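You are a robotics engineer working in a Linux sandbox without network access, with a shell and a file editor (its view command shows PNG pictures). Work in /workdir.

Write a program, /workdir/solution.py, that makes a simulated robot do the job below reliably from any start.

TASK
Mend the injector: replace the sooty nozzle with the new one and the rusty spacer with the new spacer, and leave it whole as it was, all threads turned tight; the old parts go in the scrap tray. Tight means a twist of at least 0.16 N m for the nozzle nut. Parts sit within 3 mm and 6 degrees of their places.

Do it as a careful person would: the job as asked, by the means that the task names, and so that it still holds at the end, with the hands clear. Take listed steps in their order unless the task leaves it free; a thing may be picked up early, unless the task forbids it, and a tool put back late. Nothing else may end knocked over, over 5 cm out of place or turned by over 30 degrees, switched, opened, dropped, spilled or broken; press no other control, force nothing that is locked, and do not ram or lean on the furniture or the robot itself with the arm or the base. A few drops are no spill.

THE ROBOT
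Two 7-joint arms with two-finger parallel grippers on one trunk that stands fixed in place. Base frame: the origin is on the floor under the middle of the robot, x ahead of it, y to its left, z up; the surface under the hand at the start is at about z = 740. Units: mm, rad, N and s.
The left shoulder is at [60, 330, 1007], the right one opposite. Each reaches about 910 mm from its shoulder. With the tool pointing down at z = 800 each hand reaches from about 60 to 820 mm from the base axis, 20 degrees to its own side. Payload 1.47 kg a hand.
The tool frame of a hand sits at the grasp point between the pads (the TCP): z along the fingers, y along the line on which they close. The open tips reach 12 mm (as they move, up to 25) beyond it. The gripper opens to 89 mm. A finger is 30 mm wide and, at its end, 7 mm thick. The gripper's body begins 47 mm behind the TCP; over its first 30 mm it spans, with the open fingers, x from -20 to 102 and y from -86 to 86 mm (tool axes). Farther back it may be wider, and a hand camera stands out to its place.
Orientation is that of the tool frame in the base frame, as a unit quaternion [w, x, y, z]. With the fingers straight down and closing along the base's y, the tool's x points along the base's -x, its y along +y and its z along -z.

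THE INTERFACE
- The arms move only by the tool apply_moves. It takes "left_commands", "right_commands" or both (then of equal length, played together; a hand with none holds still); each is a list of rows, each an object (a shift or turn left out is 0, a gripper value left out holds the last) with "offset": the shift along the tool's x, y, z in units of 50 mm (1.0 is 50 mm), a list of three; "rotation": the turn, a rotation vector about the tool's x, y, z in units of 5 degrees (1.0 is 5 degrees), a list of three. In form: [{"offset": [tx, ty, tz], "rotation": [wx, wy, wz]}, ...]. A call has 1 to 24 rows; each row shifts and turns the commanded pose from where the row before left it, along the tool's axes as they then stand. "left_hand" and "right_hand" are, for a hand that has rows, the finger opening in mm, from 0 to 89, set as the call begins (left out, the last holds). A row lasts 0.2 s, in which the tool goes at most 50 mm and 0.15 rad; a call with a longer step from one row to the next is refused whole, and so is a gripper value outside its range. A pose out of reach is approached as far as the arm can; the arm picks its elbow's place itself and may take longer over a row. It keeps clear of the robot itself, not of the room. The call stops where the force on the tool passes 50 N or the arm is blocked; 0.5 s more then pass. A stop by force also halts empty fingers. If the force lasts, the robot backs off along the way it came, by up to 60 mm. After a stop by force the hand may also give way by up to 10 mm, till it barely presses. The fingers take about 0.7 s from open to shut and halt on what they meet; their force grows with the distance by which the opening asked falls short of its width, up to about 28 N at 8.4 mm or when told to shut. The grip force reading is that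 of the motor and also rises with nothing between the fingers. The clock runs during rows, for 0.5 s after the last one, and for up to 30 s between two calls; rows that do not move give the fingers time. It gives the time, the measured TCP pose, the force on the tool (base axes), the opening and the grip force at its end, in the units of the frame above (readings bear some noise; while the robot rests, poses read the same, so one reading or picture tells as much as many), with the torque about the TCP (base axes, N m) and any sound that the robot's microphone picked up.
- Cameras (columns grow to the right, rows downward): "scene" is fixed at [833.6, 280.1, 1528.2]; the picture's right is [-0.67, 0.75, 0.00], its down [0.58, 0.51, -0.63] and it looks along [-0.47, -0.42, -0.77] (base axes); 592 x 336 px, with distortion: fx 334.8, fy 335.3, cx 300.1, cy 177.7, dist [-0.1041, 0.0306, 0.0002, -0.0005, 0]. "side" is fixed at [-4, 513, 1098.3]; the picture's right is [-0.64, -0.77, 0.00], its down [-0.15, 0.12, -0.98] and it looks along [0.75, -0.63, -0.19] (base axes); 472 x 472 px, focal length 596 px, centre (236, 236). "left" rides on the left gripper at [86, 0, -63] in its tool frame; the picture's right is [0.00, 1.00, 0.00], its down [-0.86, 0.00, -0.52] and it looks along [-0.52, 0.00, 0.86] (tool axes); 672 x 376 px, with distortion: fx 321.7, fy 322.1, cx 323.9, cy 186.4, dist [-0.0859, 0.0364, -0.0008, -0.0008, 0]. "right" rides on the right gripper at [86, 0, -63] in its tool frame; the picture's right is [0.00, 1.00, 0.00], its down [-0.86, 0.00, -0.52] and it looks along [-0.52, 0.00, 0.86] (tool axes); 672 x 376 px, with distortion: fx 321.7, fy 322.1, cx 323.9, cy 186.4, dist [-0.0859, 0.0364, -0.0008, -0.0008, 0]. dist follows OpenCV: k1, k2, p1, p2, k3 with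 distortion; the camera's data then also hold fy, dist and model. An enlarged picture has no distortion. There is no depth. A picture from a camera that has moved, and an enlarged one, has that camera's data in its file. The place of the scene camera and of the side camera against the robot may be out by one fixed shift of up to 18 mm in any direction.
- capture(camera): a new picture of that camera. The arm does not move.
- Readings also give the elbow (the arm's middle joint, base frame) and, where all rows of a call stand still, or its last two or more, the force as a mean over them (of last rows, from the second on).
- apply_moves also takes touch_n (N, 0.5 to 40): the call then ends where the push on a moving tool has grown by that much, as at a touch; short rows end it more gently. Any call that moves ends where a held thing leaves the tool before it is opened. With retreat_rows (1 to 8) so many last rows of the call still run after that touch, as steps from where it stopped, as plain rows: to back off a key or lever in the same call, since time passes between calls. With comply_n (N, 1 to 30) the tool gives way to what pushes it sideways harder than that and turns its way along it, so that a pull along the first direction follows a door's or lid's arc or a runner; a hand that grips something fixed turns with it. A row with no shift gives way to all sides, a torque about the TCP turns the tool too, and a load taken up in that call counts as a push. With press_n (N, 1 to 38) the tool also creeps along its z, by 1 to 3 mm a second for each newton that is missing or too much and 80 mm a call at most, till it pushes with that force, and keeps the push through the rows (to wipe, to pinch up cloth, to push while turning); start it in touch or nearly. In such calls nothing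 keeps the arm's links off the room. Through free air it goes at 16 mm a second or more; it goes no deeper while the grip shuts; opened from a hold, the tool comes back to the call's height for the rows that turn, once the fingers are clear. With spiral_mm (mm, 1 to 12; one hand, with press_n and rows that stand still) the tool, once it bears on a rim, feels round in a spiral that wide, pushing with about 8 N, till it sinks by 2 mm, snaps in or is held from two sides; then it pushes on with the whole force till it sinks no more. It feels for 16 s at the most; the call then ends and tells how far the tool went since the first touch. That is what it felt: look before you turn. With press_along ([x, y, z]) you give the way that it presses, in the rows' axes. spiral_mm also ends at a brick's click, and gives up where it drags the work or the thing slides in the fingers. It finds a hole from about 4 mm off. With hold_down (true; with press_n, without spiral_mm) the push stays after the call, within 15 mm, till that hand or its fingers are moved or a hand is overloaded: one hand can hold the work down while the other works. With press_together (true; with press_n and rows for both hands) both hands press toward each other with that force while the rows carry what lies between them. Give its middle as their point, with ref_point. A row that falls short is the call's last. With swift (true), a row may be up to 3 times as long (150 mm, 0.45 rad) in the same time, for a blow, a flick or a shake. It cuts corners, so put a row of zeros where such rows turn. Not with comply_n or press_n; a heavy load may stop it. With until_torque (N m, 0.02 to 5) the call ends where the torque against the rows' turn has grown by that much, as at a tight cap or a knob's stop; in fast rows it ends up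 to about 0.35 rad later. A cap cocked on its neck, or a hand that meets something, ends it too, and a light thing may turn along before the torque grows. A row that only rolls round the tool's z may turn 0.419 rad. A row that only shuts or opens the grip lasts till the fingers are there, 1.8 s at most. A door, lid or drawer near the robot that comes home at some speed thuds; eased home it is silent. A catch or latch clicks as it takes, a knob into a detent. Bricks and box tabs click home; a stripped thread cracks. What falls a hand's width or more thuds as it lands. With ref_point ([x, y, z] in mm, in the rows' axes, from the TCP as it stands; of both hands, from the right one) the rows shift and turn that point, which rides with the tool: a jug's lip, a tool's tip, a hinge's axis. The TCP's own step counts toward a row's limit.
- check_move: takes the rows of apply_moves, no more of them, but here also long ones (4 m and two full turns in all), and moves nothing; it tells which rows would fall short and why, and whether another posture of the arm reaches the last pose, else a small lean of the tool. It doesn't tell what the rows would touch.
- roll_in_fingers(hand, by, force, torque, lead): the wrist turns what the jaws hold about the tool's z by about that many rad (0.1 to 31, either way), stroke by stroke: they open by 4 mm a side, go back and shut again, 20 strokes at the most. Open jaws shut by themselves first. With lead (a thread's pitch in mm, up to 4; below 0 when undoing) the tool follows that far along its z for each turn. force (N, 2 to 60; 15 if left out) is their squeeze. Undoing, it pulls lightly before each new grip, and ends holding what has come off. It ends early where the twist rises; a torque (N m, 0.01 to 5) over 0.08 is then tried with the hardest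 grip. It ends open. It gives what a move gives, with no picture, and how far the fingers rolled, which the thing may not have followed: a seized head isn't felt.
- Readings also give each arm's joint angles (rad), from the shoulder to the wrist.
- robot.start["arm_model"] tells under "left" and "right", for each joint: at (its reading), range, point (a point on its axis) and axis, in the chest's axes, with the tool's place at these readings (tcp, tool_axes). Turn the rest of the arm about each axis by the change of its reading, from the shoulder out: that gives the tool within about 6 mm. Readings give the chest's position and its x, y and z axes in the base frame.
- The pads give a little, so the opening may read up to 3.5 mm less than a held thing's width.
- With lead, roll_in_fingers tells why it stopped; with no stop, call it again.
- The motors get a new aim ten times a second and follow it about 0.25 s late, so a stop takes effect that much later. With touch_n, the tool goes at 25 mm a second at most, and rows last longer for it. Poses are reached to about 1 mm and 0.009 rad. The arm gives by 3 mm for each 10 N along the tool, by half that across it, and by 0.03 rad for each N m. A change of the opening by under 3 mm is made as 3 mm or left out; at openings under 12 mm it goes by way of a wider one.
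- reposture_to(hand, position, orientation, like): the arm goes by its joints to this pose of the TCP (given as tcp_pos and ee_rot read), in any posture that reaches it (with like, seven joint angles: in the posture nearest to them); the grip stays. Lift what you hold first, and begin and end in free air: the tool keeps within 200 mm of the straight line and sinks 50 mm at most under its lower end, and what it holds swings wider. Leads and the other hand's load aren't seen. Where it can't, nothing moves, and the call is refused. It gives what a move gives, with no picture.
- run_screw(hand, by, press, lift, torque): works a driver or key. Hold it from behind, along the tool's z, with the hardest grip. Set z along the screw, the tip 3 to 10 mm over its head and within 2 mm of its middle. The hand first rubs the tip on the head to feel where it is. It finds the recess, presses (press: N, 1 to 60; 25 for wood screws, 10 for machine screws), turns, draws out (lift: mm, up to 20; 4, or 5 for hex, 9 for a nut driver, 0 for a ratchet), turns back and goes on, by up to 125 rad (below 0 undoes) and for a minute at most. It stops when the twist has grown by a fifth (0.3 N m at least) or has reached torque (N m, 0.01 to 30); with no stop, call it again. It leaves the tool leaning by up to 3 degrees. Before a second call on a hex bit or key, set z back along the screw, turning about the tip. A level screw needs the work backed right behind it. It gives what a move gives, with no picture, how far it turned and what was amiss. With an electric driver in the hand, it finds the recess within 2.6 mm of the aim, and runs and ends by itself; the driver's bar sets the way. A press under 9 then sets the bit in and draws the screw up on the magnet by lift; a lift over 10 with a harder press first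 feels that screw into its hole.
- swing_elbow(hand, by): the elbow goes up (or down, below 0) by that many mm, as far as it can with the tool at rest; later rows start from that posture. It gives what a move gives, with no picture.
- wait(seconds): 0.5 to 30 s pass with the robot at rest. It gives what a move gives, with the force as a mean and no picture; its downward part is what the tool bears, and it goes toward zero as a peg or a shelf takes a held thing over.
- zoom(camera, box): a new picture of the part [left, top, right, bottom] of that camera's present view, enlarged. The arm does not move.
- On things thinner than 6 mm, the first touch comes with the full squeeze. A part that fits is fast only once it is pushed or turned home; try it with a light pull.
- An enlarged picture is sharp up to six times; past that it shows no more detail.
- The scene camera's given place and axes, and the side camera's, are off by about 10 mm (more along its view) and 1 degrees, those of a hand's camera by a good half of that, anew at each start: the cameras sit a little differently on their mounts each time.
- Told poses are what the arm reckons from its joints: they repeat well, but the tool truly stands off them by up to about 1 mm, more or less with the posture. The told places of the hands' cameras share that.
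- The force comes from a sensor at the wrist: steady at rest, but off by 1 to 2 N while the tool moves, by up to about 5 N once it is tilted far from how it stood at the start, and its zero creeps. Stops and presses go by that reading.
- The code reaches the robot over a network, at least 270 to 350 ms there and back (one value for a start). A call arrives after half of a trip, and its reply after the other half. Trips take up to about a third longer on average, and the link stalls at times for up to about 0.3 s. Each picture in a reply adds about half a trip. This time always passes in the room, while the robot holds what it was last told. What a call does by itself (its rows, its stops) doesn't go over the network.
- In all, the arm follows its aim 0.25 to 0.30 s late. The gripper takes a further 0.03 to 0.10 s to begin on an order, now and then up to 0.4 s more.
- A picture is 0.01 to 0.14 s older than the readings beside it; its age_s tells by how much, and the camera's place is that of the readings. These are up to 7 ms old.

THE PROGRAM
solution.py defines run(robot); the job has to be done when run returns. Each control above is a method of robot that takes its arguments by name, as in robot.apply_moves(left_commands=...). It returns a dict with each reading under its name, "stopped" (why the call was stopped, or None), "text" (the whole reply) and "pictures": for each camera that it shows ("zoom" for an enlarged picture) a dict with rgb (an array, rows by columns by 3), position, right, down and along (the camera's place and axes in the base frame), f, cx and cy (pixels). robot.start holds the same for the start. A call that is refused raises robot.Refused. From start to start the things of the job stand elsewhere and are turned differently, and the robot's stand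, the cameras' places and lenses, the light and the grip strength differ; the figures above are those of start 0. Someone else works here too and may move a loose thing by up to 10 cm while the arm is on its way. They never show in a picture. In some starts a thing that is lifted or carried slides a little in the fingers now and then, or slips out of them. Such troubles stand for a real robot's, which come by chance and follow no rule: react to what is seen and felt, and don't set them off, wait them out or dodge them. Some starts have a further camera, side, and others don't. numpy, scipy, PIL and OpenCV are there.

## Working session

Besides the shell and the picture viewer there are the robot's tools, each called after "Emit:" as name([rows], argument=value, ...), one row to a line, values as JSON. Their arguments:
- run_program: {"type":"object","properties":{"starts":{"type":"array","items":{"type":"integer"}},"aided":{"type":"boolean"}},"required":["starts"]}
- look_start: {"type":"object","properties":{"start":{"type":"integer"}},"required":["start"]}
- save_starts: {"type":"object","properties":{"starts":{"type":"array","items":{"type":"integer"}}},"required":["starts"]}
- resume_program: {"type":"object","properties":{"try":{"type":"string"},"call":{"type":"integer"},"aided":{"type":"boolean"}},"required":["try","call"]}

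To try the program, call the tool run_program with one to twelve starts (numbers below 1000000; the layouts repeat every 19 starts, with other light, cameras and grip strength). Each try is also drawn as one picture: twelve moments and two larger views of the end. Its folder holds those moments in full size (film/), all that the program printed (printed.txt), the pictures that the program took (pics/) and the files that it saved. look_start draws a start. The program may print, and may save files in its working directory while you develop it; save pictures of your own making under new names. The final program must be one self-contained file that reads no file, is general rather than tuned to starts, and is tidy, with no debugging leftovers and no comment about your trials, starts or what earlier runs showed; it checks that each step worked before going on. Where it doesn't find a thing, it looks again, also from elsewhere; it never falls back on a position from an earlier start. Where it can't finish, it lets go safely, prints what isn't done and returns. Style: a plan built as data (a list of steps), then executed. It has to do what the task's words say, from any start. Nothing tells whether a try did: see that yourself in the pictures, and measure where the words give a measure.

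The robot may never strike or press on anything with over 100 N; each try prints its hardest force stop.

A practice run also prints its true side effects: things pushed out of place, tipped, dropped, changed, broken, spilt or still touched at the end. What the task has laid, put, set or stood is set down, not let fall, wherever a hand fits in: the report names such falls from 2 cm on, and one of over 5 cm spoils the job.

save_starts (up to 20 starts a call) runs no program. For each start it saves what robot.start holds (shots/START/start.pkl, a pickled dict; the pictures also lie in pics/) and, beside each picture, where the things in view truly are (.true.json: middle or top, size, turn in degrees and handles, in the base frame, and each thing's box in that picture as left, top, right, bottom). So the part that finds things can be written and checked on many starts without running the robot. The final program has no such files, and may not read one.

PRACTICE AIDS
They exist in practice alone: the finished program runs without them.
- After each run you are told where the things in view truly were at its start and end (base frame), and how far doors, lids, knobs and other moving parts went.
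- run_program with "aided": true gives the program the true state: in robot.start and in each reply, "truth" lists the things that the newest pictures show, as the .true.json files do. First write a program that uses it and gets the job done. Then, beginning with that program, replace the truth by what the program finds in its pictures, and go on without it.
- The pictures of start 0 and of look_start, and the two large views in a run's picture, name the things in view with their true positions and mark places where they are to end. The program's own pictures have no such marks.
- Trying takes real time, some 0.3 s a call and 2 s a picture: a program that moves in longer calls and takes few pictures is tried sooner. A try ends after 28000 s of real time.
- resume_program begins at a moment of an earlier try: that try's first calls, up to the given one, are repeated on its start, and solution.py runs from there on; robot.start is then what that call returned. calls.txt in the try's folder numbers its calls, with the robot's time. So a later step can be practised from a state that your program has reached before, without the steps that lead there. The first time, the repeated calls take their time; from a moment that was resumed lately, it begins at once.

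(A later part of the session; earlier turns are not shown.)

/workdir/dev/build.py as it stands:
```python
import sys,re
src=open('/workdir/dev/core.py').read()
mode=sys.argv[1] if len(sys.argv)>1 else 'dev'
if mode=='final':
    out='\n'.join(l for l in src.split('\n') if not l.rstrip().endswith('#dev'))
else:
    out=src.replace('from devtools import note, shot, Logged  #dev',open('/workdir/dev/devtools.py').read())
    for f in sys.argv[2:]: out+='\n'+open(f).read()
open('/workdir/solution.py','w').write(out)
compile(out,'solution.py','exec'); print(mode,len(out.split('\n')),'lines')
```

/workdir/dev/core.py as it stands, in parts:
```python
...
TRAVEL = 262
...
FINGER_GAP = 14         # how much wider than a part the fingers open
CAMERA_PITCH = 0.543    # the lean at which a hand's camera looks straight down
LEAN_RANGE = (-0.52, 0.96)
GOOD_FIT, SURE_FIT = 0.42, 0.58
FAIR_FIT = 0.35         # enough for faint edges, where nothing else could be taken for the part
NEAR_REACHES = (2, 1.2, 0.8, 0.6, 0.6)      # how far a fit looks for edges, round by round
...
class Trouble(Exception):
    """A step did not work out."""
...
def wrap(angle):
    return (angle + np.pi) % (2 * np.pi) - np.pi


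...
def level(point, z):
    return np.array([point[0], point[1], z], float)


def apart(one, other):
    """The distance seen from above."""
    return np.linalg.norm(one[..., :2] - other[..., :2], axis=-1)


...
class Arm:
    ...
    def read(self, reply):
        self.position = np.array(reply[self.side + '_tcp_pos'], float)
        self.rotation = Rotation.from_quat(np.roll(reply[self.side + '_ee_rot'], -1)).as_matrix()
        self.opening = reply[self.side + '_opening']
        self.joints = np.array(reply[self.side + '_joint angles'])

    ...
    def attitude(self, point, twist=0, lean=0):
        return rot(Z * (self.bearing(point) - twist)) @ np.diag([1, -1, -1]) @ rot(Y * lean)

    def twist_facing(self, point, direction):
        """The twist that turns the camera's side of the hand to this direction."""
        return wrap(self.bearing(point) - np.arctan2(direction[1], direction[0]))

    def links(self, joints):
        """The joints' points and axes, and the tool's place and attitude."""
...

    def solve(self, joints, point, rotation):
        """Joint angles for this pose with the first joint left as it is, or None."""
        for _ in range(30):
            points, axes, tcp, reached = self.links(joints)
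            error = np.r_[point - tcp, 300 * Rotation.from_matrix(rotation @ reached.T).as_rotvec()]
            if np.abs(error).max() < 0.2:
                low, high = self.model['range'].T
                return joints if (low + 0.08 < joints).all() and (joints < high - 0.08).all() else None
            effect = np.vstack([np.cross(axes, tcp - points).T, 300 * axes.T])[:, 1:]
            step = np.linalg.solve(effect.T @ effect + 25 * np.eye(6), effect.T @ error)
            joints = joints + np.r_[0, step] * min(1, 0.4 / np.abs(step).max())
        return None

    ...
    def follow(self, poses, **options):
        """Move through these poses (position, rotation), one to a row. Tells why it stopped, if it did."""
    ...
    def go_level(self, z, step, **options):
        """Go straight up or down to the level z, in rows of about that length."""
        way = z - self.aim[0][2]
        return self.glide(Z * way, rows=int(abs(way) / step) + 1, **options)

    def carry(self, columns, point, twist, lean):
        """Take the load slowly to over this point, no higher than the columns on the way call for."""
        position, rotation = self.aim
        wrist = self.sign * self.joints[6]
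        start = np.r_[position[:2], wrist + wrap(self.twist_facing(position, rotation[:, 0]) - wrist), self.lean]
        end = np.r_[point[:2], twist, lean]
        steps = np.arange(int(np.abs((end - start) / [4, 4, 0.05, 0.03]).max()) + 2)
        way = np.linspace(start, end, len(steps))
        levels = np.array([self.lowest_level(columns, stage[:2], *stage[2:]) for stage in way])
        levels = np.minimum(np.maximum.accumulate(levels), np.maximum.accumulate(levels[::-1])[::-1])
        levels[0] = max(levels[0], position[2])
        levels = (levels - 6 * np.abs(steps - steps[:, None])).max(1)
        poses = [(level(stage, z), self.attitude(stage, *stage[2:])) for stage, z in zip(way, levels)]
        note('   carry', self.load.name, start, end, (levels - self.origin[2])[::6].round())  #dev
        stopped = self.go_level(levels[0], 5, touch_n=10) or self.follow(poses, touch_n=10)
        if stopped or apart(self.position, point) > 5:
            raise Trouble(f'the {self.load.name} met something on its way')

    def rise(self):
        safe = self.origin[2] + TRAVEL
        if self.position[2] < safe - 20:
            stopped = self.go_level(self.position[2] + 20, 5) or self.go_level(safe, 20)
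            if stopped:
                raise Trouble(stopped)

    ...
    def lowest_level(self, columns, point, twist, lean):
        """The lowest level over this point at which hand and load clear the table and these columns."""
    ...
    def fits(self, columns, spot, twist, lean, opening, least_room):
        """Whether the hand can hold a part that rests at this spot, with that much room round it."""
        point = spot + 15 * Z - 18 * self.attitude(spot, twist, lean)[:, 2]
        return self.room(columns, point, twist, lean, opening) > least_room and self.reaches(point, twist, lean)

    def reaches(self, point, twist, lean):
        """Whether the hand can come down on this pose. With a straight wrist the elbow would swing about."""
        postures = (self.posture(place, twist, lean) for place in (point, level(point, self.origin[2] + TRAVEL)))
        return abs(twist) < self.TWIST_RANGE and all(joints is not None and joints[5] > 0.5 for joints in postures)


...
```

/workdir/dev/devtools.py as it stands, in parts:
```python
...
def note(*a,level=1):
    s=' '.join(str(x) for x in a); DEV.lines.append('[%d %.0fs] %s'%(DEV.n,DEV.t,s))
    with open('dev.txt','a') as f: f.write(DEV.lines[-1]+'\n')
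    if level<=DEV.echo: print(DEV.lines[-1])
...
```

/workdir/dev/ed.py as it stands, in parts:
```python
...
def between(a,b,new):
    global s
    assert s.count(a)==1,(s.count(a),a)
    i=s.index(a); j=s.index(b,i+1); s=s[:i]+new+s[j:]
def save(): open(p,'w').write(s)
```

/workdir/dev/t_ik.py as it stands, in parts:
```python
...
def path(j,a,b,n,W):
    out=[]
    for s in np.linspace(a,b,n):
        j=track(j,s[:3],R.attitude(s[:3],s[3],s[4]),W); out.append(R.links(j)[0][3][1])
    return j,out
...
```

```bash
cd /workdir; sed -n 980,1440p dev/core.py
```

```text
            if part.pose:
                self.chart.forget(part.middle, part.shape.height / 2 + 12)
        missing = [part.name for part in wanted if part not in found] + ['scrap tray'] * (not self.tray)
        if missing:
            raise Trouble(f'the {missing[0]} was not found')

    def in_tray(self, points, margin=5):
        if not self.tray:
            return False
        return (np.abs((points - self.tray.middle) @ self.tray.axes.T) < TRAY_SIZE / 2 - margin).all(-1)

    def on_injector(self, part):
        return apart(part.middle, self.right.origin) < 14

    def see_on_injector(self, arm, part):
        """Look for the part on the injector, in its place or caught higher up, and note its pose."""
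        forms = {CROWN: NUT_FOOT, LOOSE_CROWN: part.seat} if part is self.nut else {part.shape: part.seat}
        for twist in (0, 1.8, -1.8):
            arm.travel(arm.origin + LOOKOUT * Z, twist)
            view = arm.look_at(arm.origin + (part.seat + part.shape.height / 2 + 8) * Z, part.shape.height / 2 + 26)
            fit = fit_stacked(view, forms, arm.origin)
            if fit.score < SURE_FIT:
                caught = fit_caught(view, part, arm.origin)
                note('   stacked', fit.score, 'caught', caught)  #dev
                fit = caught if caught.score > max(fit.score + 0.08, GOOD_FIT) else fit
            shot('on injector: ' + part.name, view, part.shape, fit)  #dev
            possible = fit.foot[2] - arm.origin[2] > min(forms.values()) - 2.5
            clear = fit.score > (FAIR_FIT if part.shape is NOZZLE else GOOD_FIT)
            if clear and possible and colour_of(view, part.shape, fit) == part.colour:
                part.seen_at(fit)
                return True
        return False

    def seated(self, arm, part):
        error = part.pose.foot - arm.origin - part.seat * Z
        note('   seat error of', part.name, error, 'tilt %.1f' % np.degrees(tilt(part.pose.axis)))  #dev
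        return np.hypot(*error[:2]) < 2.2 and error[2] < 2.2 and tilt(part.pose.axis) < 0.07

    def look_over(self, part):
        """Hover where the part was last and look for it there. Gives the arm that saw it, or None."""
        point = part.middle
        arm = self.use(self.arm_for(point))
        arm.rise()
        arm.set_fingers(60)
        if apart(point, arm.origin) < 40 and self.see_on_injector(arm, part):
            return arm
        over = level(point, arm.origin[2] + TRAVEL)
        away = np.clip(arm.twist_facing(over, over - arm.origin), -2.4, 2.4) * (apart(over, arm.origin) < 130)
        for twist, lean in ((away, 0), (0, 0.3), (0, 0.6)):
            if arm.posture(over, twist, lean) is not None:
                arm.travel(over, twist, lean)
                return arm if self.identify(arm, part, point, 35) else None
        return None

    def locate(self, part):
        """Find the part, where it was last or anywhere else. Gives the arm that hovers over it."""
        arm = self.look_over(part)
        for _ in range(3):
            if arm:
                break
            try:
                self.survey(part.name)
            except Trouble:
                self.look_round_injector(part)
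            arm = self.look_over(part)
            part.mistaken.append(part.middle)
        part.mistaken = []
        if not arm:
            raise Trouble(f'the {part.name} was not found')
        return arm

    def look_round_injector(self, part):
        """Look on the injector and at its foot, which hides a part from above."""
        arm = self.use(self.right)
        arm.set_fingers(60)
        if self.see_on_injector(arm, part):
            return
        for twist in (0, 1.25, 2.5, -1.25, -2.5):
            point = arm.origin + 45 * heading(arm.bearing(arm.origin) - twist)
            arm.travel(point + TRAVEL * Z, twist)
            if self.identify(arm, part, point, 42):
                return
        raise Trouble(f'the {part.name} was not found')

    def look_at_tray(self, arm):
        """Hover over the tray and find it anew."""
        point = self.tray.middle
        for twist in (0, 0, 1.2, -1.2):
            arm.travel(level(point, arm.origin[2] + TRAVEL) + 20 * heading(arm.bearing(point) - twist), twist)
            tray, middle = fit_tray(arm.look_wide(), arm.origin[2])
            if tray:
                self.tray = tray
                return
            point = point if middle is None else middle
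        self.survey()
        raise Trouble('the scrap tray was not where it had been')

    def look_in_hand(self, arm):
        """Measure how the load really lies in the fingers."""
        part, (across, closing, along) = arm.load, arm.rotation.T
        view = arm.look_at(part.middle, part.shape.height / 2 + 24)
        guesses = [Pose(part.handle - turn @ part.pose.axis * part.shape.hold - sunk * Z, turn @ part.pose.axis)
                   for turn in rot(np.outer(np.arange(-6, 7) * 0.1, closing)) for sunk in (0, 6, 12, 18, 24)]
        rough = [part.pose] + slide(view, part.shape, guesses, 6, unit(part.handle - view.eye))[:4]
        fit = best(refine(view, part.shape, pose, [across, closing, along], [closing], FAR_REACHES) for pose in rough)
        shot('in hand', view, part.shape, fit)  #dev
        note('   in hand: moved', (fit.foot - part.pose.foot) @ arm.rotation, 'axis', fit.axis @ arm.rotation, 'score %.2f' % fit.score)  #dev
        if fit.score > FAIR_FIT:
            # A shiny part mirrors the dark fingers at its sides, so it looks slimmer, and farther, than it is.
            part.pose = Pose(fit.foot - 0.018 * (part.shape.middle(fit) - view.eye), fit.axis)
            arm.take(part)
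        return fit.score > FAIR_FIT

    # -------------------------------------------------------------------------- handling

    @staticmethod
    def grip_point(arm, part, grip):
        """The TCP's place for a grip as deep as the surface under the part allows, and that depth."""
        across, _, along = arm.attitude(part.handle, grip.twist, grip.lean).T
        centre = (part.middle if grip.endwise else part.handle) + grip.offset * across
        floor = part.shape.lowest(part.pose) + 2 + 13.5 * abs(np.sin(grip.lean))
        depth = min((centre[2] - floor) / np.cos(grip.lean), 9.5)
        return centre + (max(depth, 0) - FINGERTIP) * along, depth

    def grips(self, arm, part):
        """All the ways to grip a part that stands or lies on the bench."""
        axis = part.pose.axis
        if np.sin(tilt(axis)) < 0.15:
            twists = [(twist, False) for twist in np.linspace(-2.6, 2.6, 27)]
        else:
            ways = [(axis, False)] + [(np.cross(axis, Z), True)] * bool(abs(axis[2]) < 0.15)
            twists = [(arm.twist_facing(part.handle, sign * way), endwise) for way, endwise in ways for sign in (1, -1)]
        return [Grip(twist, lean, offset, endwise) for twist, endwise in twists
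                for lean in (0, 0.25, -0.25, 0.5, -0.5, 0.75) for offset in (0, 8, -8)]

    def choose_grip(self, arm, part, grips):
        """The best of these grips that is in reach, or None, and its room. One that has failed counts for less."""
        columns, options = self.obstacles(part), []
        failed = [grip for place, grip in part.tried if apart(place, part.middle) < 8]
        for grip in grips:
            point, depth = self.grip_point(arm, part, grip)
            pose = point, grip.twist, grip.lean, part.span(grip) + FINGER_GAP
            room = min(arm.room(columns, *pose), 30)
            room -= 12 * sum(abs(old.twist - grip.twist) + abs(old.lean - grip.lean) < 0.45 for old in failed)
            bother = 0.5 * abs(grip.twist) + 0.5 * abs(grip.offset) + 8 * grip.endwise
            bother += (6 + 12 * abs(grip.lean)) * (grip.lean != 0) + 2 * max(2 - depth, 0)
            options.append((min(room, 20) / 2 + min(room, 4) - bother, grip, room, pose))
        for _, grip, room, pose in sorted(options, key=lambda option: -option[0]):
            if arm.room(self.chart.tall, *pose) > -6 and arm.reaches(*pose[:3]):
                note('   grip', part.name, pose[0], np.array(grip, float), 'room %.0f' % room)  #dev
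                return grip, room
        return None, -np.inf

    def pick_up(self, arm, part, grip):
        """Grip a part that has just been seen, after a last look from close by."""
        part.tried.append((part.middle, grip))
        point, depth = self.grip_point(arm, part, grip)
        arm.travel(level(point, arm.origin[2] + TRAVEL), grip.twist, grip.lean)
        slant = 0 if grip.endwise else abs(part.pose.axis @ arm.rotation[:, 1])
        opening = part.span(grip) + FINGER_GAP + slant * part.shape.height
        arm.set_fingers(opening)
        if not self.on_injector(part):
            if arm.go_level(point[2] + part.shape.height * abs(part.pose.axis[2]) + 30, 5, touch_n=5):
                raise Trouble(f'the hand met something over the {part.name}')
            before = part.pose
            found = self.identify(arm, part, part.shape.middle(before), 12)
            if not found or part.pose.axis @ before.axis < 0.98 or apart(part.middle, part.shape.middle(before)) > 8:
                raise Trouble(f'the {part.name} is no longer as it was seen')
            point, depth = self.grip_point(arm, part, grip)
            arm.glide(level(point - arm.aim[0], 0))
        if arm.go_level(point[2] + 8, 5, touch_n=4) or arm.go_level(point[2], 2, touch_n=3):
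            if arm.position[2] > point[2] + max(depth - 3, 4):
                raise Trouble(f'the fingers met something on the way to the {part.name}')
            arm.go_level(arm.position[2] + 1.5, 2)
        arm.set_fingers(0)
        if abs(arm.opening - part.span(grip) + 1) > 3:
            arm.set_fingers(opening)
            raise Trouble(f'the fingers did not close on the {part.name}')
        if not grip.endwise:
            part.square(arm.position, arm.rotation[:, 1])
        part.tried = []
        arm.take(part)

    def set_down(self, arm, spot, twist, lean):
        """Put the load on the surface at spot, by touch, and let go."""
        part, pose = arm.load, arm.hanging(spot, twist, lean)
        fingers = spot[2] + FINGERTIP * np.cos(lean) + 13.5 * abs(np.sin(lean))
        point = level(2 * spot - part.shape.middle(pose), max(2 * spot[2] - part.shape.lowest(pose), fingers))
        arm.carry(self.obstacles(part), point, twist, lean)
        touched = arm.feel_down(point[2], 10) or arm.feel_down(fingers - 4, 100)
        note('   set down', part.name, 'expected', point, 'got', arm.position, touched)  #dev
        if not touched or arm.position[2] > point[2] + 19:
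            self.chart.low = np.vstack([self.chart.low, level(spot, part.shape.lowest(part.pose))])
            raise Trouble(f'the {part.name} did not come to rest where it should')
        arm.let_go()
        arm.rise()

    def plan_spot(self, arm, lean):
        """A bare spot nearby and far from the edges, and a twist, with room to let go and for the next grip."""
        part, columns, options = arm.load, self.obstacles(arm.load), []
        for spot, inland in self.chart.bare_spots(44):
            gap, taker = apart(columns, spot).min(), self.right if part.worn else self.arm_for(spot)
            if gap > 44 and 340 < apart(spot, taker.shoulder) < 645:
                way = apart(spot, arm.position) + apart(spot, arm.origin)
                cost = way / 60 - min(gap, 80) / 10 - min(inland, 190) / 12
                options += [(cost + 0.5 * abs(twist), spot, twist, taker) for twist in np.linspace(-2.4, 2.4, 7)]
        options.sort(key=lambda option: option[0])
        for least_room in (18, 3):
            for _, spot, twist, taker in options:
                axis = arm.hanging(spot, twist, lean).axis
                facing = axis if np.hypot(*axis[:2]) > 0.5 else arm.attitude(spot, twist)[:, 0]
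                regrip = taker, taker.twist_facing(spot, facing), LEAN_RANGE[0] * (tilt(axis) > 0.6 and not part.worn)
                if all(hand.fits(columns, spot, *attitude, max(arm.opening, part.width) + FINGER_GAP, least_room)
                       for hand, *attitude in ((arm, twist, lean), regrip)):
                    note('   spot', spot, twist, lean)  #dev
                    return spot, twist
        raise Trouble('there is no free spot on the table')

    def stand_load(self, arm):
        """Set the load down on a bare spot, turned as far toward upright as the hand can lean."""
        self.look_in_hand(arm)
        part = arm.load
        if part.shape is SPACER and arm.load_pose.axis @ [1, 0, -3] < 0:
            part.pose = SPACER.flipped(part.pose)
            arm.take(part)
        across, closing, along = arm.load_pose.axis
        lean = np.arctan2(across, -along) if abs(closing) < 0.7 else 0
        lean = np.clip(lean if lean > -2 else np.pi, *LEAN_RANGE) * (abs(lean) > 0.05)
        self.set_down(arm, *self.plan_spot(arm, lean), lean)

    def lay_in_tray(self, arm):
        """Set the load down in the emptier half of the tray."""
        columns, options = self.obstacles(arm.load), []
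        for along in (-32, 32):
            spot = self.tray.middle + along * self.tray.axes[0]
            for way in (1, -1):
                twist = arm.twist_facing(spot, way * self.tray.axes[0])
                room = arm.room(columns, spot + 28 * Z, twist, arm.lean, arm.opening + FINGER_GAP)
                if arm.reaches(spot + 28 * Z, twist, arm.lean):
                    options.append((min(room, apart(columns, spot).min() - 20, 15) - abs(twist), spot, twist))
        if not options:
            raise Trouble('the scrap tray is out of reach')
        self.set_down(arm, *max(options, key=lambda option: option[0])[1:], arm.lean)

    def pick_up_anyhow(self, arm, part):
        """Grip the part in the best way that there is. One that has to be taken by its ends is only moved."""
        axis = part.pose.axis
        if self.on_injector(part) and tilt(axis) < 0.5:
            twist = wrap(2 * arm.twist_facing(part.handle, np.cross(axis, Z))) / 2
            grip = Grip(twist * (tilt(axis) > 0.07), 0, 0, False)
        else:
            grip, _ = self.choose_grip(arm, part, self.grips(arm, part))
        if not grip:
            raise Trouble(f'the {part.name} is out of reach')
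        self.pick_up(arm, part, grip)
        if grip.endwise:
            self.move_aside(arm)

    def move_aside(self, arm):
        self.set_down(arm, *self.plan_spot(arm, arm.lean), arm.lean)

    def turn_up(self, arm, part):
        """Turn a fallen part up by a quarter, with its top toward the camera, or first lay it where there is room."""
        twists = [arm.twist_facing(part.handle, way * part.pose.axis) for way in (1, -1)[:1 + (part.shape is SPACER)]]
        grip, room = self.choose_grip(arm, part, [Grip(twist, LEAN_RANGE[0], 0, False) for twist in twists])
        if room > 5 and not self.in_tray(part.handle):
            self.pick_up(arm, part, grip)
            self.stand_load(arm)
        else:
            self.pick_up_anyhow(arm, part)
            if arm.load:
                self.move_aside(arm)

    def fetch(self, part):
        """Get the part upright into an upright hand. Gives that arm, or None if the part is in place."""
        for _ in range(8):
            arm = self.locate(part)
            if self.on_injector(part) and self.seated(arm, part):
                return None
            if tilt(part.pose.axis) > 0.6:
                self.turn_up(arm, part)
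                continue
            self.pick_up_anyhow(arm, part)
            if not arm.lean:
                return arm
            self.stand_load(arm)
        raise Trouble(f'the {part.name} would not stand upright')

    def holder(self, part):
        return next((arm for arm in (self.right, self.left) if arm.load is part), None)

    def lower_onto_injector(self, arm, part):
        """Line the load up with the injector's axis and slide it down to its seat."""
        arm.carry(self.obstacles(part), arm.origin, 0, 0)
        for _ in range(2):
            if not self.look_in_hand(arm) or tilt(part.pose.axis) > 0.14:
                self.stand_load(arm)
                raise Trouble(f'the {part.name} lay askew in the fingers')
            position, rotation = arm.aim
            axis = rotation @ arm.load_pose.axis
            turn = np.cross(axis, Z) * (tilt(axis) > 0.025)
            shift = arm.origin + (part.guide + 7) * Z - position - rot(turn) @ rotation @ arm.load_pose.foot
            note('   align', shift, np.degrees(turn))  #dev
            arm.glide(shift, turn, int(np.linalg.norm(shift) / 4) + 2, touch_n=5)
        seat = arm.position[2] + arm.origin[2] + part.seat - part.pose.foot[2]
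        arm.feel_down(seat, 45)
        note('   lowered to', arm.position, 'over seat %.1f' % (arm.position[2] - seat))  #dev
        if arm.position[2] > seat + 2.5:
            arm.glide(0 * Z, rows=4, press_n=8, spiral_mm=3)
            note('   spiral to', arm.position, 'over seat %.1f' % (arm.position[2] - seat))  #dev
        if arm.position[2] > seat + 4:
            raise Trouble(f'the {part.name} would not go down to its seat')
        arm.let_go()

    def roll_nut(self, arm, direction, **options):
        """Take the nut and turn it till the roll tells of a stop; that reason is given."""
        point = level(arm.origin, self.nut.handle[2] + FINGERTIP - 10)
        arm.travel(arm.origin + TRAVEL * Z)
        arm.set_fingers(self.nut.width + FINGER_GAP)
        if arm.go_level(point[2], 5, touch_n=4):
            raise Trouble('the fingers met something on the way to the nut')
        for _ in range(5):
            stopped = arm.call('roll_in_fingers', hand=arm.side, by=31 * direction, lead=PITCH * direction,
                               force=40, **options)
            arm.aim = arm.position, arm.rotation
            if stopped:
                return stopped
        raise Trouble('the nut turns without end')

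    def unscrew_nut(self, arm):
        stopped = self.roll_nut(arm, -1)
        if 'come off' not in stopped:
            raise Trouble(f'the nut did not come off: {stopped}')
        self.nut.pose = Pose(arm.origin + (self.nut.seat + 4) * Z, Z)
        arm.take(self.nut)
        if arm.go_level(arm.position[2] + 20, 3, touch_n=10):
            arm.let_go()
            raise Trouble('the nut still holds on its thread')

    # -------------------------------------------------------------------------- the steps

    def take_nut_off(self):
        nut = self.nut
        if not self.holder(nut):
            arm = self.nut_arm()
            arm.set_fingers(60)
            if not self.see_on_injector(arm, nut):
                self.locate(nut)
                if self.on_injector(nut):
                    raise Trouble('the nut is hard to see')
                return
            if nut.pose.foot[2] > arm.origin[2] + nut.seat + 4:
                self.pick_up_anyhow(arm, nut)
            else:
                self.unscrew_nut(arm)
        self.stand_load(self.holder(nut))
        if self.locate(nut) and self.on_injector(nut):
            raise Trouble('the nut is still on the injector')

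    def scrap(self, name):
        part = self.parts[name]
        for _ in range(5):
            if self.left.load:
                self.stand_load(self.left)
            self.look_at_tray(self.use(self.right))
            if not self.holder(part):
                arm = self.locate(part)
                if self.in_tray(part.middle):
                    return
                self.pick_up_anyhow(arm, part)
            if self.right.load:
                self.lay_in_tray(self.right)
        raise Trouble(f'the {name} does not stay in the scrap tray')

    def fit(self, name):
        part = self.parts[name]
        arm = self.holder(part)
        if arm and (arm.lean or tilt(part.pose.axis) > 0.14):
            self.stand_load(arm)
        arm = self.holder(part) or self.fetch(part)
        if arm:
            self.lower_onto_injector(arm, part)
            arm.rise()
            arm.set_fingers(60)
            if not self.see_on_injector(arm, part) or not self.seated(arm, part):
                raise Trouble(f'the {name} is not in its place')

    def tighten_nut(self):
        arm, nut = self.nut_arm(), self.nut
        stopped = self.roll_nut(arm, 1, torque=TORQUE)
        arm.set_fingers(60)
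        if 'torque' not in stopped:
            raise Trouble(f'the nut did not come tight: {stopped}')
        if not self.see_on_injector(arm, nut):
            raise Trouble('the nut was not seen on the injector')
        note('   nut height', nut.pose.foot - arm.origin)  #dev
        if nut.pose.foot[2] - arm.origin[2] > nut.seat - THREAD_DEPTH / 2:
            self.roll_nut(arm, -1)
            arm.set_fingers(60)
            raise Trouble('the nut came tight too high up')

    def stand_clear(self):
        for arm in (self.right, self.left):
            if arm.load:
                self.stand_load(arm)
        self.park(self.right)
        self.park(self.left)

    def recover(self):
        """After trouble: let things come to rest and take the working hand up, out of their way."""
        for arm in (self.right, self.left):
            if arm not in self.parked:
                arm.call('wait', seconds=2)
                arm.rise()


# What each step brings about, the method of Job that does it, and that method's arguments.
PLAN = [
    ('the injector found', Job.find_injector, ()),
    ('the left camera calibrated', Job.calibrate, ('left',)),
    ('the right camera calibrated', Job.calibrate, ('right',)),
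    ('the tray and the new parts found', Job.survey, ('new spacer', 'new nozzle')),
    ('the nut taken off', Job.take_nut_off, ()),
    ('the sooty nozzle scrapped', Job.scrap, ('sooty nozzle',)),
    ('the rusty spacer scrapped', Job.scrap, ('rusty spacer',)),
    ('the new spacer fitted', Job.fit, ('new spacer',)),
    ('the new nozzle fitted', Job.fit, ('new nozzle',)),
    ('the nut put on', Job.fit, ('nut',)),
    ('the nut tightened', Job.tighten_nut, ()),
    ('the sooty nozzle still in the tray', Job.scrap, ('sooty nozzle',)),
    ('the rusty spacer still in the tray', Job.scrap, ('rusty spacer',)),
]


def attempt(job, method, arguments, tries=TRIES):
    """Run one step till it works. False if it never does."""
    for number in range(tries):
        try:
            if number:
                job.recover()
            method(job, *arguments)
            return True
        except Trouble as trouble:
            print(f'{method.__name__}: {trouble}')
    return False


def run(robot):
    robot = Logged(robot)  #dev
    job = Job(robot)
    for index, (aim, method, arguments) in enumerate(PLAN):
        note('STEP', aim)  #dev
        if not attempt(job, method, arguments):
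            print('Not done:', '; '.join(step[0] for step in PLAN[index:]))
            break
    else:
        print('The injector is mended and the old parts are in the scrap tray.')
    attempt(job, Job.stand_clear, (), 3)
    robot.finish()  #dev
```

```bash
cd /workdir; cat dev/t_kin.py; cat dev/x_drop.py; ls dev runs | head -150
```

```text
# kinematic dry run of the recovery planning: lying parts at random places
from offline import *
from scipy.spatial.transform import Rotation
import collections,time
class Fake:
    class Refused(Exception): pass
    def __init__(s): s.start=pickle.load(open('/workdir/shots/4/start.pkl','rb')); s.span=24; s.reset()
    def reset(s): s.elb=0; s.err=0; s.j6=9; s.lim=9
    def bind(s,job): s.A={'right':job.right,'left':job.left}; s.j={k:a.joints.copy() for k,a in s.A.items()}; s.o={'right':60,'left':60}
    def log(s,h):
        a=s.A[h]; pts=a.links(s.j[h])[0]; lo,hi=a.model['range'].T
        if h=='right': s.elb=min(s.elb,pts[3][1])
        s.j6=min(s.j6,s.j[h][5]); s.lim=min(s.lim,(s.j[h]-lo).min(),(hi-s.j[h]).min())
    def reply(s):
        r={'stopped':None}
        for h,a in s.A.items():
            _,_,p,R=a.links(s.j[h]); r[h+'_tcp_pos']=p; r[h+'_ee_rot']=np.roll(Rotation.from_matrix(R).as_quat(),1); r[h+'_opening']=s.o[h]; r[h+'_joint angles']=s.j[h]
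        return r
    def reposture_to(s,hand,position,like,orientation):
        for j in np.linspace(s.j[hand],np.array(like),6)[1:]: s.j[hand]=j; s.log(hand)
        return s.reply()
    def apply_moves(s,**k):
        h='right' if 'right_commands' in k else 'left'; a=s.A[h]
        if h+'_hand' in k: s.o[h]=max(k[h+'_hand'],s.span)
        _,_,p,R=a.links(s.j[h]); j=s.j[h]
        for row in k[h+'_commands']:
            p=p+R@np.array(row['offset'])*50; R=R@C.rot(np.radians(5)*np.array(row['rotation']))
            for _ in range(2):
                pts,ax,tcp,re=a.links(j); e=np.r_[p-tcp,300*Rotation.from_matrix(R@re.T).as_rotvec()]
                J=np.vstack([np.cross(ax,tcp-pts).T,300*ax.T]); j=j+J.T@np.linalg.solve(J@J.T+np.eye(6),e)
            s.j[h]=j; s.log(h)
        return s.reply()
def feel(self,z,slack): self.go_level(z,5); return True
C.Arm.feel_down=feel; C.Job.identify=lambda *a:True; C.Job.look_in_hand=lambda *a:True
_pu=C.Job.pick_up
def pu(self,arm,part,grip): arm.robot.span=part.span(grip); LOG.append('g(%.1f %.2f %d %d)'%grip); _pu(self,arm,part,grip)
C.Job.pick_up=pu
_sd=C.Job.set_down
def sd(self,arm,spot,t,l): LOG.append('%s s(%d %d %.1f %.2f)'%(arm.side[0],*(spot-arm.origin)[:2],t,l)); _sd(self,arm,spot,t,l)
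C.Job.set_down=sd
def make(o):
    f=Fake(); job=C.Job(f); f.bind(job); job.right.origin=job.left.origin=o
    job.fixture=o+C.FIXTURE@C.rot(C.Z*np.pi).T
    job.tray=C.Tray(o+[30,-220,4],np.array([C.X,C.Y]))
    ch=object.__new__(C.Chart); steps=np.mgrid[-280:420:4,-520:640:4,0:1]; ch.cells=o+steps[...,0].transpose(1,2,0); ch.origin=o
    x,y=(ch.cells-o)[...,0],(ch.cells-o)[...,1]; top=(x>-165)&(x<400)&(y>-420)
    tall=(x>230)&(x<380)&(abs(y-20)<190)
    bare=top&~tall&~((abs(x)<45)&(abs(y)<65))&~job.in_tray(ch.cells,-5)&(y<340)
    hs=np.minimum(20+8*np.cumsum(tall,0),270)
    ch.tall=np.vstack([(ch.cells+hs[...,None]*C.Z)[::2,::2][tall[::2,::2]],ch.cells[::2,0]*[1,0,1]+[0,o[1]-460,290]]); ch.low=np.zeros((0,3))
    ch.elbow_room,ch.inland=(cv2.distanceTransform(np.uint8(m),cv2.DIST_L2,5)*4 for m in (bare,top)); job.chart=ch
    return f,job
rng=np.random.default_rng(int(sys.argv[1])); stat=collections.Counter()
for n in range(int(sys.argv[2])):
    o=np.array([rng.choice([375,375,425,475,575]),-30,740.]); f,job=make(o)
    part=job.parts[rng.choice(['nut','new nozzle','new spacer'])]; LOG=[]
    while True:
        p=o+[rng.uniform(-140,200),rng.uniform(-330,300),0] if rng.random()<0.7 else o+rng.uniform(55,100)*C.heading(rng.uniform(0,7))
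        ax=C.heading(rng.uniform(0,7)); part.pose=C.Pose(p+C.Z*part.shape.radius-ax*part.shape.height/2,ax)
        pts=np.array([part.pose.foot+ax*h for h in np.linspace(0,part.shape.height,5)])
        if C.apart(pts[:,None],job.obstacles(part)).min()>part.shape.radius: break
    res='ok'; t=time.time()
    try:
        for k in range(6):
            if C.tilt(part.pose.axis)<0.6 or (part.shape is C.SPACER and C.tilt(part.pose.axis)>2.6): break
            arm=job.use(job.arm_for(part.middle))
            if k==0: arm.travel(arm.origin+C.TRAVEL*C.Z); f.reset()
            job.turn_up(arm,part)
        else: res='loop'
    except C.Trouble as e: res=str(e)
    bad=f.elb<-355 or f.j6<0.35 or f.lim<0 or res!='ok'
    stat[res,bad]+=1; stat['n%d'%k]+=1
    if bad or len(sys.argv)>3: print(o[0],part.name,(p-o)[:2].round(),ax[:2].round(1),res,'elb %.0f j6 %.2f lim %.2f'%(f.elb,f.j6,f.lim),' '.join(LOG),'%.1fs'%(time.time()-t))
print(stat)

# dev only: let go of two loads somewhere on their way, to practise the recovery
_rng=np.random.default_rng()
_which=set(_rng.choice([0,1,2,3,4,4,5,5],3,replace=False).tolist()); _count={}
_order={('nut',0):0,('sooty nozzle',0):1,('rusty spacer',0):2,('new spacer',0):3,('new nozzle',0):4,('nut',1):5}
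_follow=Arm.follow; _done=set()
def _f(self,poses,**o):
    if self.load and o.get('touch_n')==10 and len(poses)>6 and apart(poses[0][0],poses[-1][0])>30:
        back=self.load.name=='nut' and apart(poses[-1][0],self.origin)<20
        k=_order[self.load.name,int(back)]
        if k in _which and k not in _done:
            _done.add(k); u=_rng.uniform(0.05,0.95); n=max(1,int(u*len(poses)))
            _follow(self,poses[:n],**o)
            part=self.load
            print('TEST DROP',part.name,'at',(part.pose.foot-self.origin).round()); note('TEST DROP',part.name,(part.pose.foot-self.origin).round())
            self.load=None
            _follow(self,poses[n:n+4],**{self.side+'_hand':part.width+8})
            raise Trouble(f'the {part.name} slipped out of the fingers (test)')
    return _follow(self,poses,**o)
Arm.follow=_f
dev:
base.py
base2.py
base3.py
build.py
col.py
core.py
core_v14.py
core_v15.py
devtools.py
dig.py
e1.py
ed.py
kin.py
lg.sh
mont.py
mounts.pkl
mounts9.pkl
offline.py
ov.py
sh.py
shots.py
show.py
t.py
t1.py
t2.py
t3.py
t4.py
t5.py
t6.py
t7.py
t8.py
t_cal.py
t_fix.py
t_ik.py
t_in.py
t_kin.py
t_st.py
t_st2.py
vis.py
x_drop.py

runs:
002_start0
003_start0
004_start0
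005_start0
006_start0
007_start0
007_start11
007_start14
007_start15
007_start4
007_start7
008_start11
008_start14
009_start0
009_start1
009_start13
009_start15
009_start18
009_start4
009_start6
009_start7
010_start0
011_start0
012_start0
013_start0
013_start1
013_start4
014_start0
014_start1
014_start2
014_start3
014_start5
014_start6
015_start0
015_start1
015_start7
015_start9
016_start0
016_start10
016_start11
016_start12
016_start7
016_start8
017_start13
017_start14
017_start15
017_start16
017_start17
017_start18
018_start1
018_start13
018_start2
018_start3
018_start4
018_start5
```

```bash
cd /workdir; cp dev/core.py dev/core_v16.py; cat > /tmp/e.py <<'EOF'
import sys; sys.path.insert(0,'dev'); from ed import *
rep('''    def solve(self, joints, point, rotation):
        """Joint angles for this pose with the first joint left as it is, or None."""
''','''    def solve(self, joints, point, rotation, first=1):
        """Joint angles for this pose, or None. The joints before the first are left as they are."""
''')
rep('''            effect = np.vstack([np.cross(axes, tcp - points).T, 300 * axes.T])[:, 1:]
            step = np.linalg.solve(effect.T @ effect + 25 * np.eye(6), effect.T @ error)
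            joints = joints + np.r_[0, step] * min(1, 0.4 / np.abs(step).max())
''','''            effect = np.vstack([np.cross(axes, tcp - points).T, 300 * axes.T]) * (np.arange(7) >= first)
            step = effect.T @ np.linalg.solve(effect @ effect.T + 25 * np.eye(6), error)
            joints = joints + step * min(1, 0.4 / np.abs(step).max())
''')
rep('''    def carry(self, columns, point, twist, lean):
        """Take the load slowly to over this point, no higher than the columns on the way call for."""
        position, rotation = self.aim
        wrist = self.sign * self.joints[6]
        start = np.r_[position[:2], wrist + wrap(self.twist_facing(position, rotation[:, 0]) - wrist), self.lean]
        end = np.r_[point[:2], twist, lean]
        steps = np.arange(int(np.abs((end - start) / [4, 4, 0.05, 0.03]).max()) + 2)
        way = np.linspace(start, end, len(steps))
        levels =''','''    def way_to(self, point, twist, lean):
        """Short, even stages (x, y, twist, lean) from the present pose to this one."""
        position, rotation = self.aim
        wrist = self.sign * self.joints[6]
        start = np.r_[position[:2], wrist + wrap(self.twist_facing(position, rotation[:, 0]) - wrist), self.lean]
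        end = np.r_[point[:2], twist, lean]
        return np.linspace(start, end, int(np.abs((end - start) / [4, 4, 0.05, 0.03]).max()) + 2)

    def keeps_elbow_in(self, spot, twist, lean):
        """Whether the hand can go to this spot, and up from it, without the elbow swinging out to the wall."""
        poses = [(level(stage, spot[2] + 70), self.attitude(stage, *stage[2:]))
                 for stage in self.way_to(spot, twist, lean)[::-3][::-1]]
        poses += [(spot + height * Z, poses[-1][1]) for height in np.linspace(70, TRAVEL, 6)]
        joints = self.joints
        limit = min(self.origin[1] - 320, self.links(joints)[0][3, 1] - 5)
        for pose in poses:
            joints = self.solve(joints, *pose, first=0)
            if joints is None or joints[5] < STRAIGHT_WRIST or self.links(joints)[0][3, 1] < limit:
                return False
        return True

    def carry(self, columns, point, twist, lean):
        """Take the load slowly to over this point, no higher than the columns on the way call for."""
        way = self.way_to(point, twist, lean)
        steps = np.arange(len(way))
        levels =''')
rep('''        levels[0] = max(levels[0], position[2])
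''','''        levels[0] = max(levels[0], self.aim[0][2])
''')
rep('''self.load.name, start, end, (levels''','''self.load.name, way[0], way[-1], (levels''')
rep('''LEAN_RANGE = (-0.52, 0.96)
''','''LEAN_RANGE = (-0.52, 0.96)
STRAIGHT_WRIST = 0.3    # with the wrist bent by less, the elbow swings about
''')
rep('''                if all(hand.fits(columns, spot, *attitude, max(arm.opening, part.width) + FINGER_GAP, least_room)
                       for hand, *attitude in ((arm, twist, lean), regrip)):
''','''                roomy = all(hand.fits(columns, spot, *attitude, max(arm.opening, part.width) + FINGER_GAP, least_room)
                            for hand, *attitude in ((arm, twist, lean), regrip))
                if roomy and arm.keeps_elbow_in(spot, twist, lean):
''')
rep('''        """Whether the hand can come down on this pose. With a straight wrist the elbow would swing about."""''','''        """Whether the hand can come down on this pose with its wrist well bent."""''')
save()
EOF
python /tmp/e.py; cd dev; time python t_kin.py 1 60
```

```text
425.0 new nozzle [141. -72.] [-0.8 -0.6] ok elb -298 j6 0.27 lim 0.73 g(-0.3 0.00 0 0) r s(152 -64 1.6 0.00) g(-1.5 -0.52 0 0) r s(152 104 1.6 0.96) 1.8s
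375.0 nut [  14. -246.] [-0.9  0.3] ok elb -323 j6 0.32 lim 0.56 g(-1.1 -0.25 0 1) r s(104 -64 0.8 -0.25) g(-0.8 -0.52 0 0) r s(128 -40 1.6 0.96) 0.6s
575.0 nut [190.  -5.] [0.7 0.7] the nut is out of reach elb 0 j6 9.00 lim 9.00  0.4s
375.0 new nozzle [146.  -9.] [-0.9 -0.4] ok elb -300 j6 0.34 lim 0.57 g(-1.4 0.00 0 1) r s(128 -16 0.0 0.00) g(-1.6 -0.52 0 0) r s(104 -40 2.4 0.96) 1.2s
575.0 new spacer [139. 100.] [ 0.7 -0.7] ok elb 0 j6 0.29 lim 0.82 g(0.4 0.25 0 0) l s(80 128 -1.6 0.25) g(-1.6 -0.52 0 0) l s(80 128 1.6 0.96) 0.6s
575.0 nut [-93. -15.] [-0.3  0.9] ok elb -281 j6 0.35 lim 0.77 g(-1.3 -0.52 0 0) r s(-16 128 1.6 0.96) 1.0s
575.0 nut [105. 196.] [-0.4  0.9] ok elb 0 j6 0.29 lim 0.44 g(-2.2 -0.52 0 0) l s(-16 152 -0.8 0.96) 1.4s
475.0 nut [-104.   69.] [-0.9  0.5] ok elb -286 j6 0.35 lim 0.80 g(-1.8 -0.52 0 0) r s(32 152 1.6 0.96) 0.2s
375.0 new spacer [  45. -206.] [0.8 0.6] ok elb -318 j6 0.29 lim 0.70 g(-0.4 -0.25 0 0) r s(128 -64 -0.8 -0.25) g(-0.8 -0.52 0 0) r s(128 -40 1.6 0.96) 0.5s
375.0 nut [-115. -168.] [ 0.6 -0.8] ok elb -318 j6 0.32 lim 0.13 g(1.5 0.00 0 0) r s(128 -64 -0.8 0.00) g(-0.8 -0.52 0 0) r s(128 -40 1.6 0.96) 0.5s
375.0 new nozzle [  37. -135.] [-0.9  0.4] ok elb -309 j6 0.29 lim 0.65 g(-0.8 -0.25 8 1) r s(104 -64 0.8 -0.25) g(-0.7 -0.52 0 0) r s(128 -64 1.6 0.96) 0.6s
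575.0 new nozzle [ 190. -150.] [ 0.5 -0.9] ok elb -355 j6 0.61 lim 0.56 g(1.3 0.50 0 0) r s(80 152 -0.8 0.50) g(-1.8 -0.52 0 0) l s(-16 200 -1.6 0.96) 2.3s
425.0 new spacer [-132. -289.] [0.9 0.5] ok elb -328 j6 0.35 lim 0.30 g(-0.4 -0.25 0 0) r s(128 -64 -0.8 -0.25) g(-0.8 -0.52 0 0) r s(128 -40 1.6 0.96) 0.5s
575.0 new nozzle [-55. -78.] [0.9 0.3] ok elb -327 j6 0.31 lim 0.87 g(0.1 0.00 0 0) r s(8 128 0.0 0.00) g(-1.1 -0.52 0 0) l s(32 152 1.6 0.96) 0.7s
375.0 new nozzle [-81. -24.] [-0.9  0.5] ok elb -302 j6 0.35 lim 0.49 g(1.3 0.50 0 0) r s(128 -16 1.6 0.50) g(-1.6 -0.52 0 0) r s(104 -40 2.4 0.96) 1.3s
375.0 new spacer [ -6. -96.] [0.4 0.9] ok elb -305 j6 0.33 lim 0.11 g(2.6 0.25 0 0) r s(128 -40 1.6 0.25) g(-1.6 -0.52 0 0) r s(104 -40 2.4 0.96) 1.2s
575.0 nut [77. 50.] [0.2 1. ] ok elb 0 j6 0.25 lim 0.52 g(1.3 0.00 0 0) l s(80 128 0.8 0.00) g(-2.3 -0.52 0 0) l s(8 152 -0.8 0.96) 1.0s
Counter({('ok', False): 43, 'n2': 40, 'n1': 19, ('ok', np.True_): 16, ('the nut is out of reach', True): 1, 'n0': 1})
real	0m51.999s
user	0m50.763s
sys	0m0.339s
```

```bash
cd /workdir; cat > /tmp/e.py <<'EOF'
import sys; sys.path.insert(0,'dev'); from ed import *
rep('''        return abs(twist) < self.TWIST_RANGE and all(joints is not None and joints[5] > 0.5 for joints in postures)
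''','''        bent = (joints is not None and joints[5] > STRAIGHT_WRIST for joints in postures)
        return abs(twist) < self.TWIST_RANGE and all(bent)
''')
save()
EOF
python /tmp/e.py; cd dev; sed -i 's/f.j6<0.35/f.j6<0.2/' t_kin.py; (python t_kin.py 1 100 > /tmp/k1.txt &) ; python t_kin.py 2 100; sleep 5; cat /tmp/k1.txt
```

```text
425.0 new nozzle [-118. -224.] [-0.8  0.6] there is no free spot on the table elb -319 j6 0.07 lim -0.00 g(-2.3 -0.52 0 0) 7.4s
425.0 new spacer [198. 290.] [0.1 1. ] ok elb 0 j6 0.03 lim 0.27 g(-1.6 -0.52 0 0) l s(80 128 -0.8 0.96) 0.3s
Counter({('ok', False): 98, 'n2': 62, 'n1': 37, ('there is no free spot on the table', np.True_): 1, 'n0': 1, ('ok', np.True_): 1})
425.0 new nozzle [172. 104.] [-0.9 -0.4] ok elb 0 j6 0.15 lim 0.54 g(2.4 -0.52 0 0) l s(128 80 0.8 0.96) 0.2s
575.0 new nozzle [ 190. -150.] [ 0.5 -0.9] ok elb -355 j6 0.61 lim 0.56 g(1.3 0.50 0 0) r s(80 152 -0.8 0.50) g(-1.8 -0.52 0 0) l s(-16 200 -1.6 0.96) 2.1s
375.0 new spacer [-110.  -97.] [-0.7  0.8] ok elb -462 j6 -0.03 lim 0.40 g(-1.5 -0.52 0 0) r s(128 32 -0.8 0.96) 0.2s
425.0 new nozzle [-105.    0.] [ 1.  -0.3] ok elb -360 j6 0.20 lim 0.63 g(-2.0 0.00 0 0) r s(32 152 0.8 0.00) g(-2.3 -0.52 0 0) r s(104 104 -0.8 0.96) 0.8s
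575.0 new nozzle [-98. -19.] [-0.5  0.9] ok elb -383 j6 0.44 lim 0.22 g(-1.5 -0.52 0 0) r s(-112 -112 -0.8 0.96) 2.0s
Counter({('ok', False): 95, 'n2': 61, 'n1': 39, ('ok', np.True_): 5})
```

```bash
cd /workdir; cat > /tmp/e.py <<'EOF'
import sys; sys.path.insert(0,'dev'); from ed import *
between('''    def way_to(self, point, twist, lean):''','''    def rise(self):''','''    def route(self, columns, point, twist, lean):
        """Short steps that take the load to over this point, no higher than the columns on the way call for."""
        position, rotation = self.aim
        wrist = self.sign * self.joints[6]
        start = np.r_[position[:2], wrist + wrap(self.twist_facing(position, rotation[:, 0]) - wrist), self.lean]
        end = np.r_[point[:2], twist, lean]
        steps = np.arange(int(np.abs((end - start) / [4, 4, 0.05, 0.03]).max()) + 2)
        way = np.linspace(start, end, len(steps))
        levels = np.array([self.lowest_level(columns, stage[:2], *stage[2:]) for stage in way])
        levels = np.minimum(np.maximum.accumulate(levels), np.maximum.accumulate(levels[::-1])[::-1])
        levels[0] = max(levels[0], position[2])
        levels = (levels - 6 * np.abs(steps - steps[:, None])).max(1)
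        return [(level(stage, z), self.attitude(stage, *stage[2:])) for stage, z in zip(way, levels)]

    def keeps_elbow_in(self, route):
        """Whether the hand can take this route, and rise at its end, without the elbow swinging out to the wall."""
        point, rotation = route[-1]
        ascent = [(level(point, z), rotation) for z in np.linspace(point[2], self.origin[2] + TRAVEL, 6)]
        joints = self.joints
        limit = min(self.origin[1] - 320, self.links(joints)[0][3, 1] - 5)
        for pose in route[::3] + ascent:
            joints = self.solve(joints, *pose, first=0)
            if joints is None or joints[5] < STRAIGHT_WRIST or self.links(joints)[0][3, 1] < limit:
                return False
        return True

    def carry(self, columns, point, twist, lean):
        """Take the load slowly to over this point."""
        route = self.route(columns, point, twist, lean)
        note('   carry', self.load.name, point, twist, lean, [int(p[0][2] - self.origin[2]) for p in route[::6]])  #dev
        stopped = self.go_level(route[0][0][2], 5, touch_n=10) or self.follow(route, touch_n=10)
        if stopped or apart(self.position, point) > 5:
            raise Trouble(f'the {self.load.name} met something on its way')

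''')
rep('''        for least_room in (18, 3):
''','''        for least_room, mind_elbow in ((18, True), (3, True), (3, False)):
''')
rep('''                if roomy and arm.keeps_elbow_in(spot, twist, lean):
''','''                if roomy and (not mind_elbow or arm.keeps_elbow_in(arm.route(columns, spot, twist, lean))):
''')
save()
EOF
python /tmp/e.py; grep -n "def rise" -B3 -A3 dev/core.py; cd dev; (python t_kin.py 1 100 > /tmp/k1.txt &) ; time python t_kin.py 2 100; sleep 15; cat /tmp/k1.txt
```

```text
700-        if stopped or apart(self.position, point) > 5:
701-            raise Trouble(f'the {self.load.name} met something on its way')
702-
703:    def rise(self):
704-        safe = self.origin[2] + TRAVEL
705-        if self.position[2] < safe - 20:
706-            stopped = self.go_level(self.position[2] + 20, 5) or self.go_level(safe, 20)
425.0 new nozzle [-127.  112.] [-1.  -0.1] ok elb -310 j6 -0.77 lim 0.38 g(-2.2 -0.52 0 0) r s(32 152 0.8 0.96) 37.5s
425.0 new nozzle [-118. -224.] [-0.8  0.6] ok elb -494 j6 0.03 lim -0.00 g(-2.3 -0.52 0 0) r s(128 -64 -0.8 0.96) 50.8s
375.0 nut [ 92. -36.] [-0.9 -0.5] ok elb -357 j6 0.24 lim 0.38 g(0.1 0.00 0 0) r s(128 8 -0.8 0.00) g(2.3 -0.52 0 0) r s(-88 104 0.8 0.96) 14.2s
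375.0 nut [140. -28.] [ 1.  -0.2] ok elb -357 j6 0.24 lim 0.38 g(-2.4 0.00 0 0) r s(128 8 -0.8 0.00) g(2.3 -0.52 0 0) r s(-88 104 0.8 0.96) 15.1s
Counter({('ok', False): 96, 'n2': 62, 'n1': 38, ('ok', np.True_): 4})
575.0 new nozzle [ 190. -150.] [ 0.5 -0.9] ok elb -364 j6 0.60 lim 0.56 g(1.3 0.50 0 0) r s(56 152 -0.8 0.50) g(-1.8 -0.52 0 0) l s(-16 200 -1.6 0.96) 6.7s
Counter({('ok', False): 99, 'n2': 61, 'n1': 39, ('ok', np.True_): 1})
real	5m18.011s
user	5m14.452s
sys	0m0.167s
```

```bash
cd /workdir; cat > /tmp/e.py <<'EOF'
import sys; sys.path.insert(0,'dev'); from ed import *
rep('''        return abs(twist) < self.TWIST_RANGE and all(bent)
''','''        return abs(twist) < self.TWIST_RANGE + 1.2 * min(lean, 0) and all(bent)
''')
save()
EOF
python /tmp/e.py; cd dev; (python t_kin.py 3 100 > /tmp/k1.txt &) ; time python t_kin.py 2 100; sleep 25; cat /tmp/k1.txt
```

```text
Counter({('ok', False): 100, 'n2': 70, 'n1': 30})
475.0 nut [ 130. -318.] [0.9 0.4] ok elb -357 j6 0.54 lim 0.59 g(-0.4 -0.52 0 0) r s(128 32 1.6 0.96) 1.6s
Counter({('ok', False): 99, 'n2': 67, 'n1': 33, ('ok', np.True_): 1})
real	3m13.940s
user	3m11.888s
sys	0m0.138s
```

```bash
cd /workdir; python dev/build.py dev dev/x_drop.py; python -c "import ast;ast.parse(open('solution.py').read())"; cp dev/core.py dev/core_v17.py
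```

```text
dev 1515 lines
```

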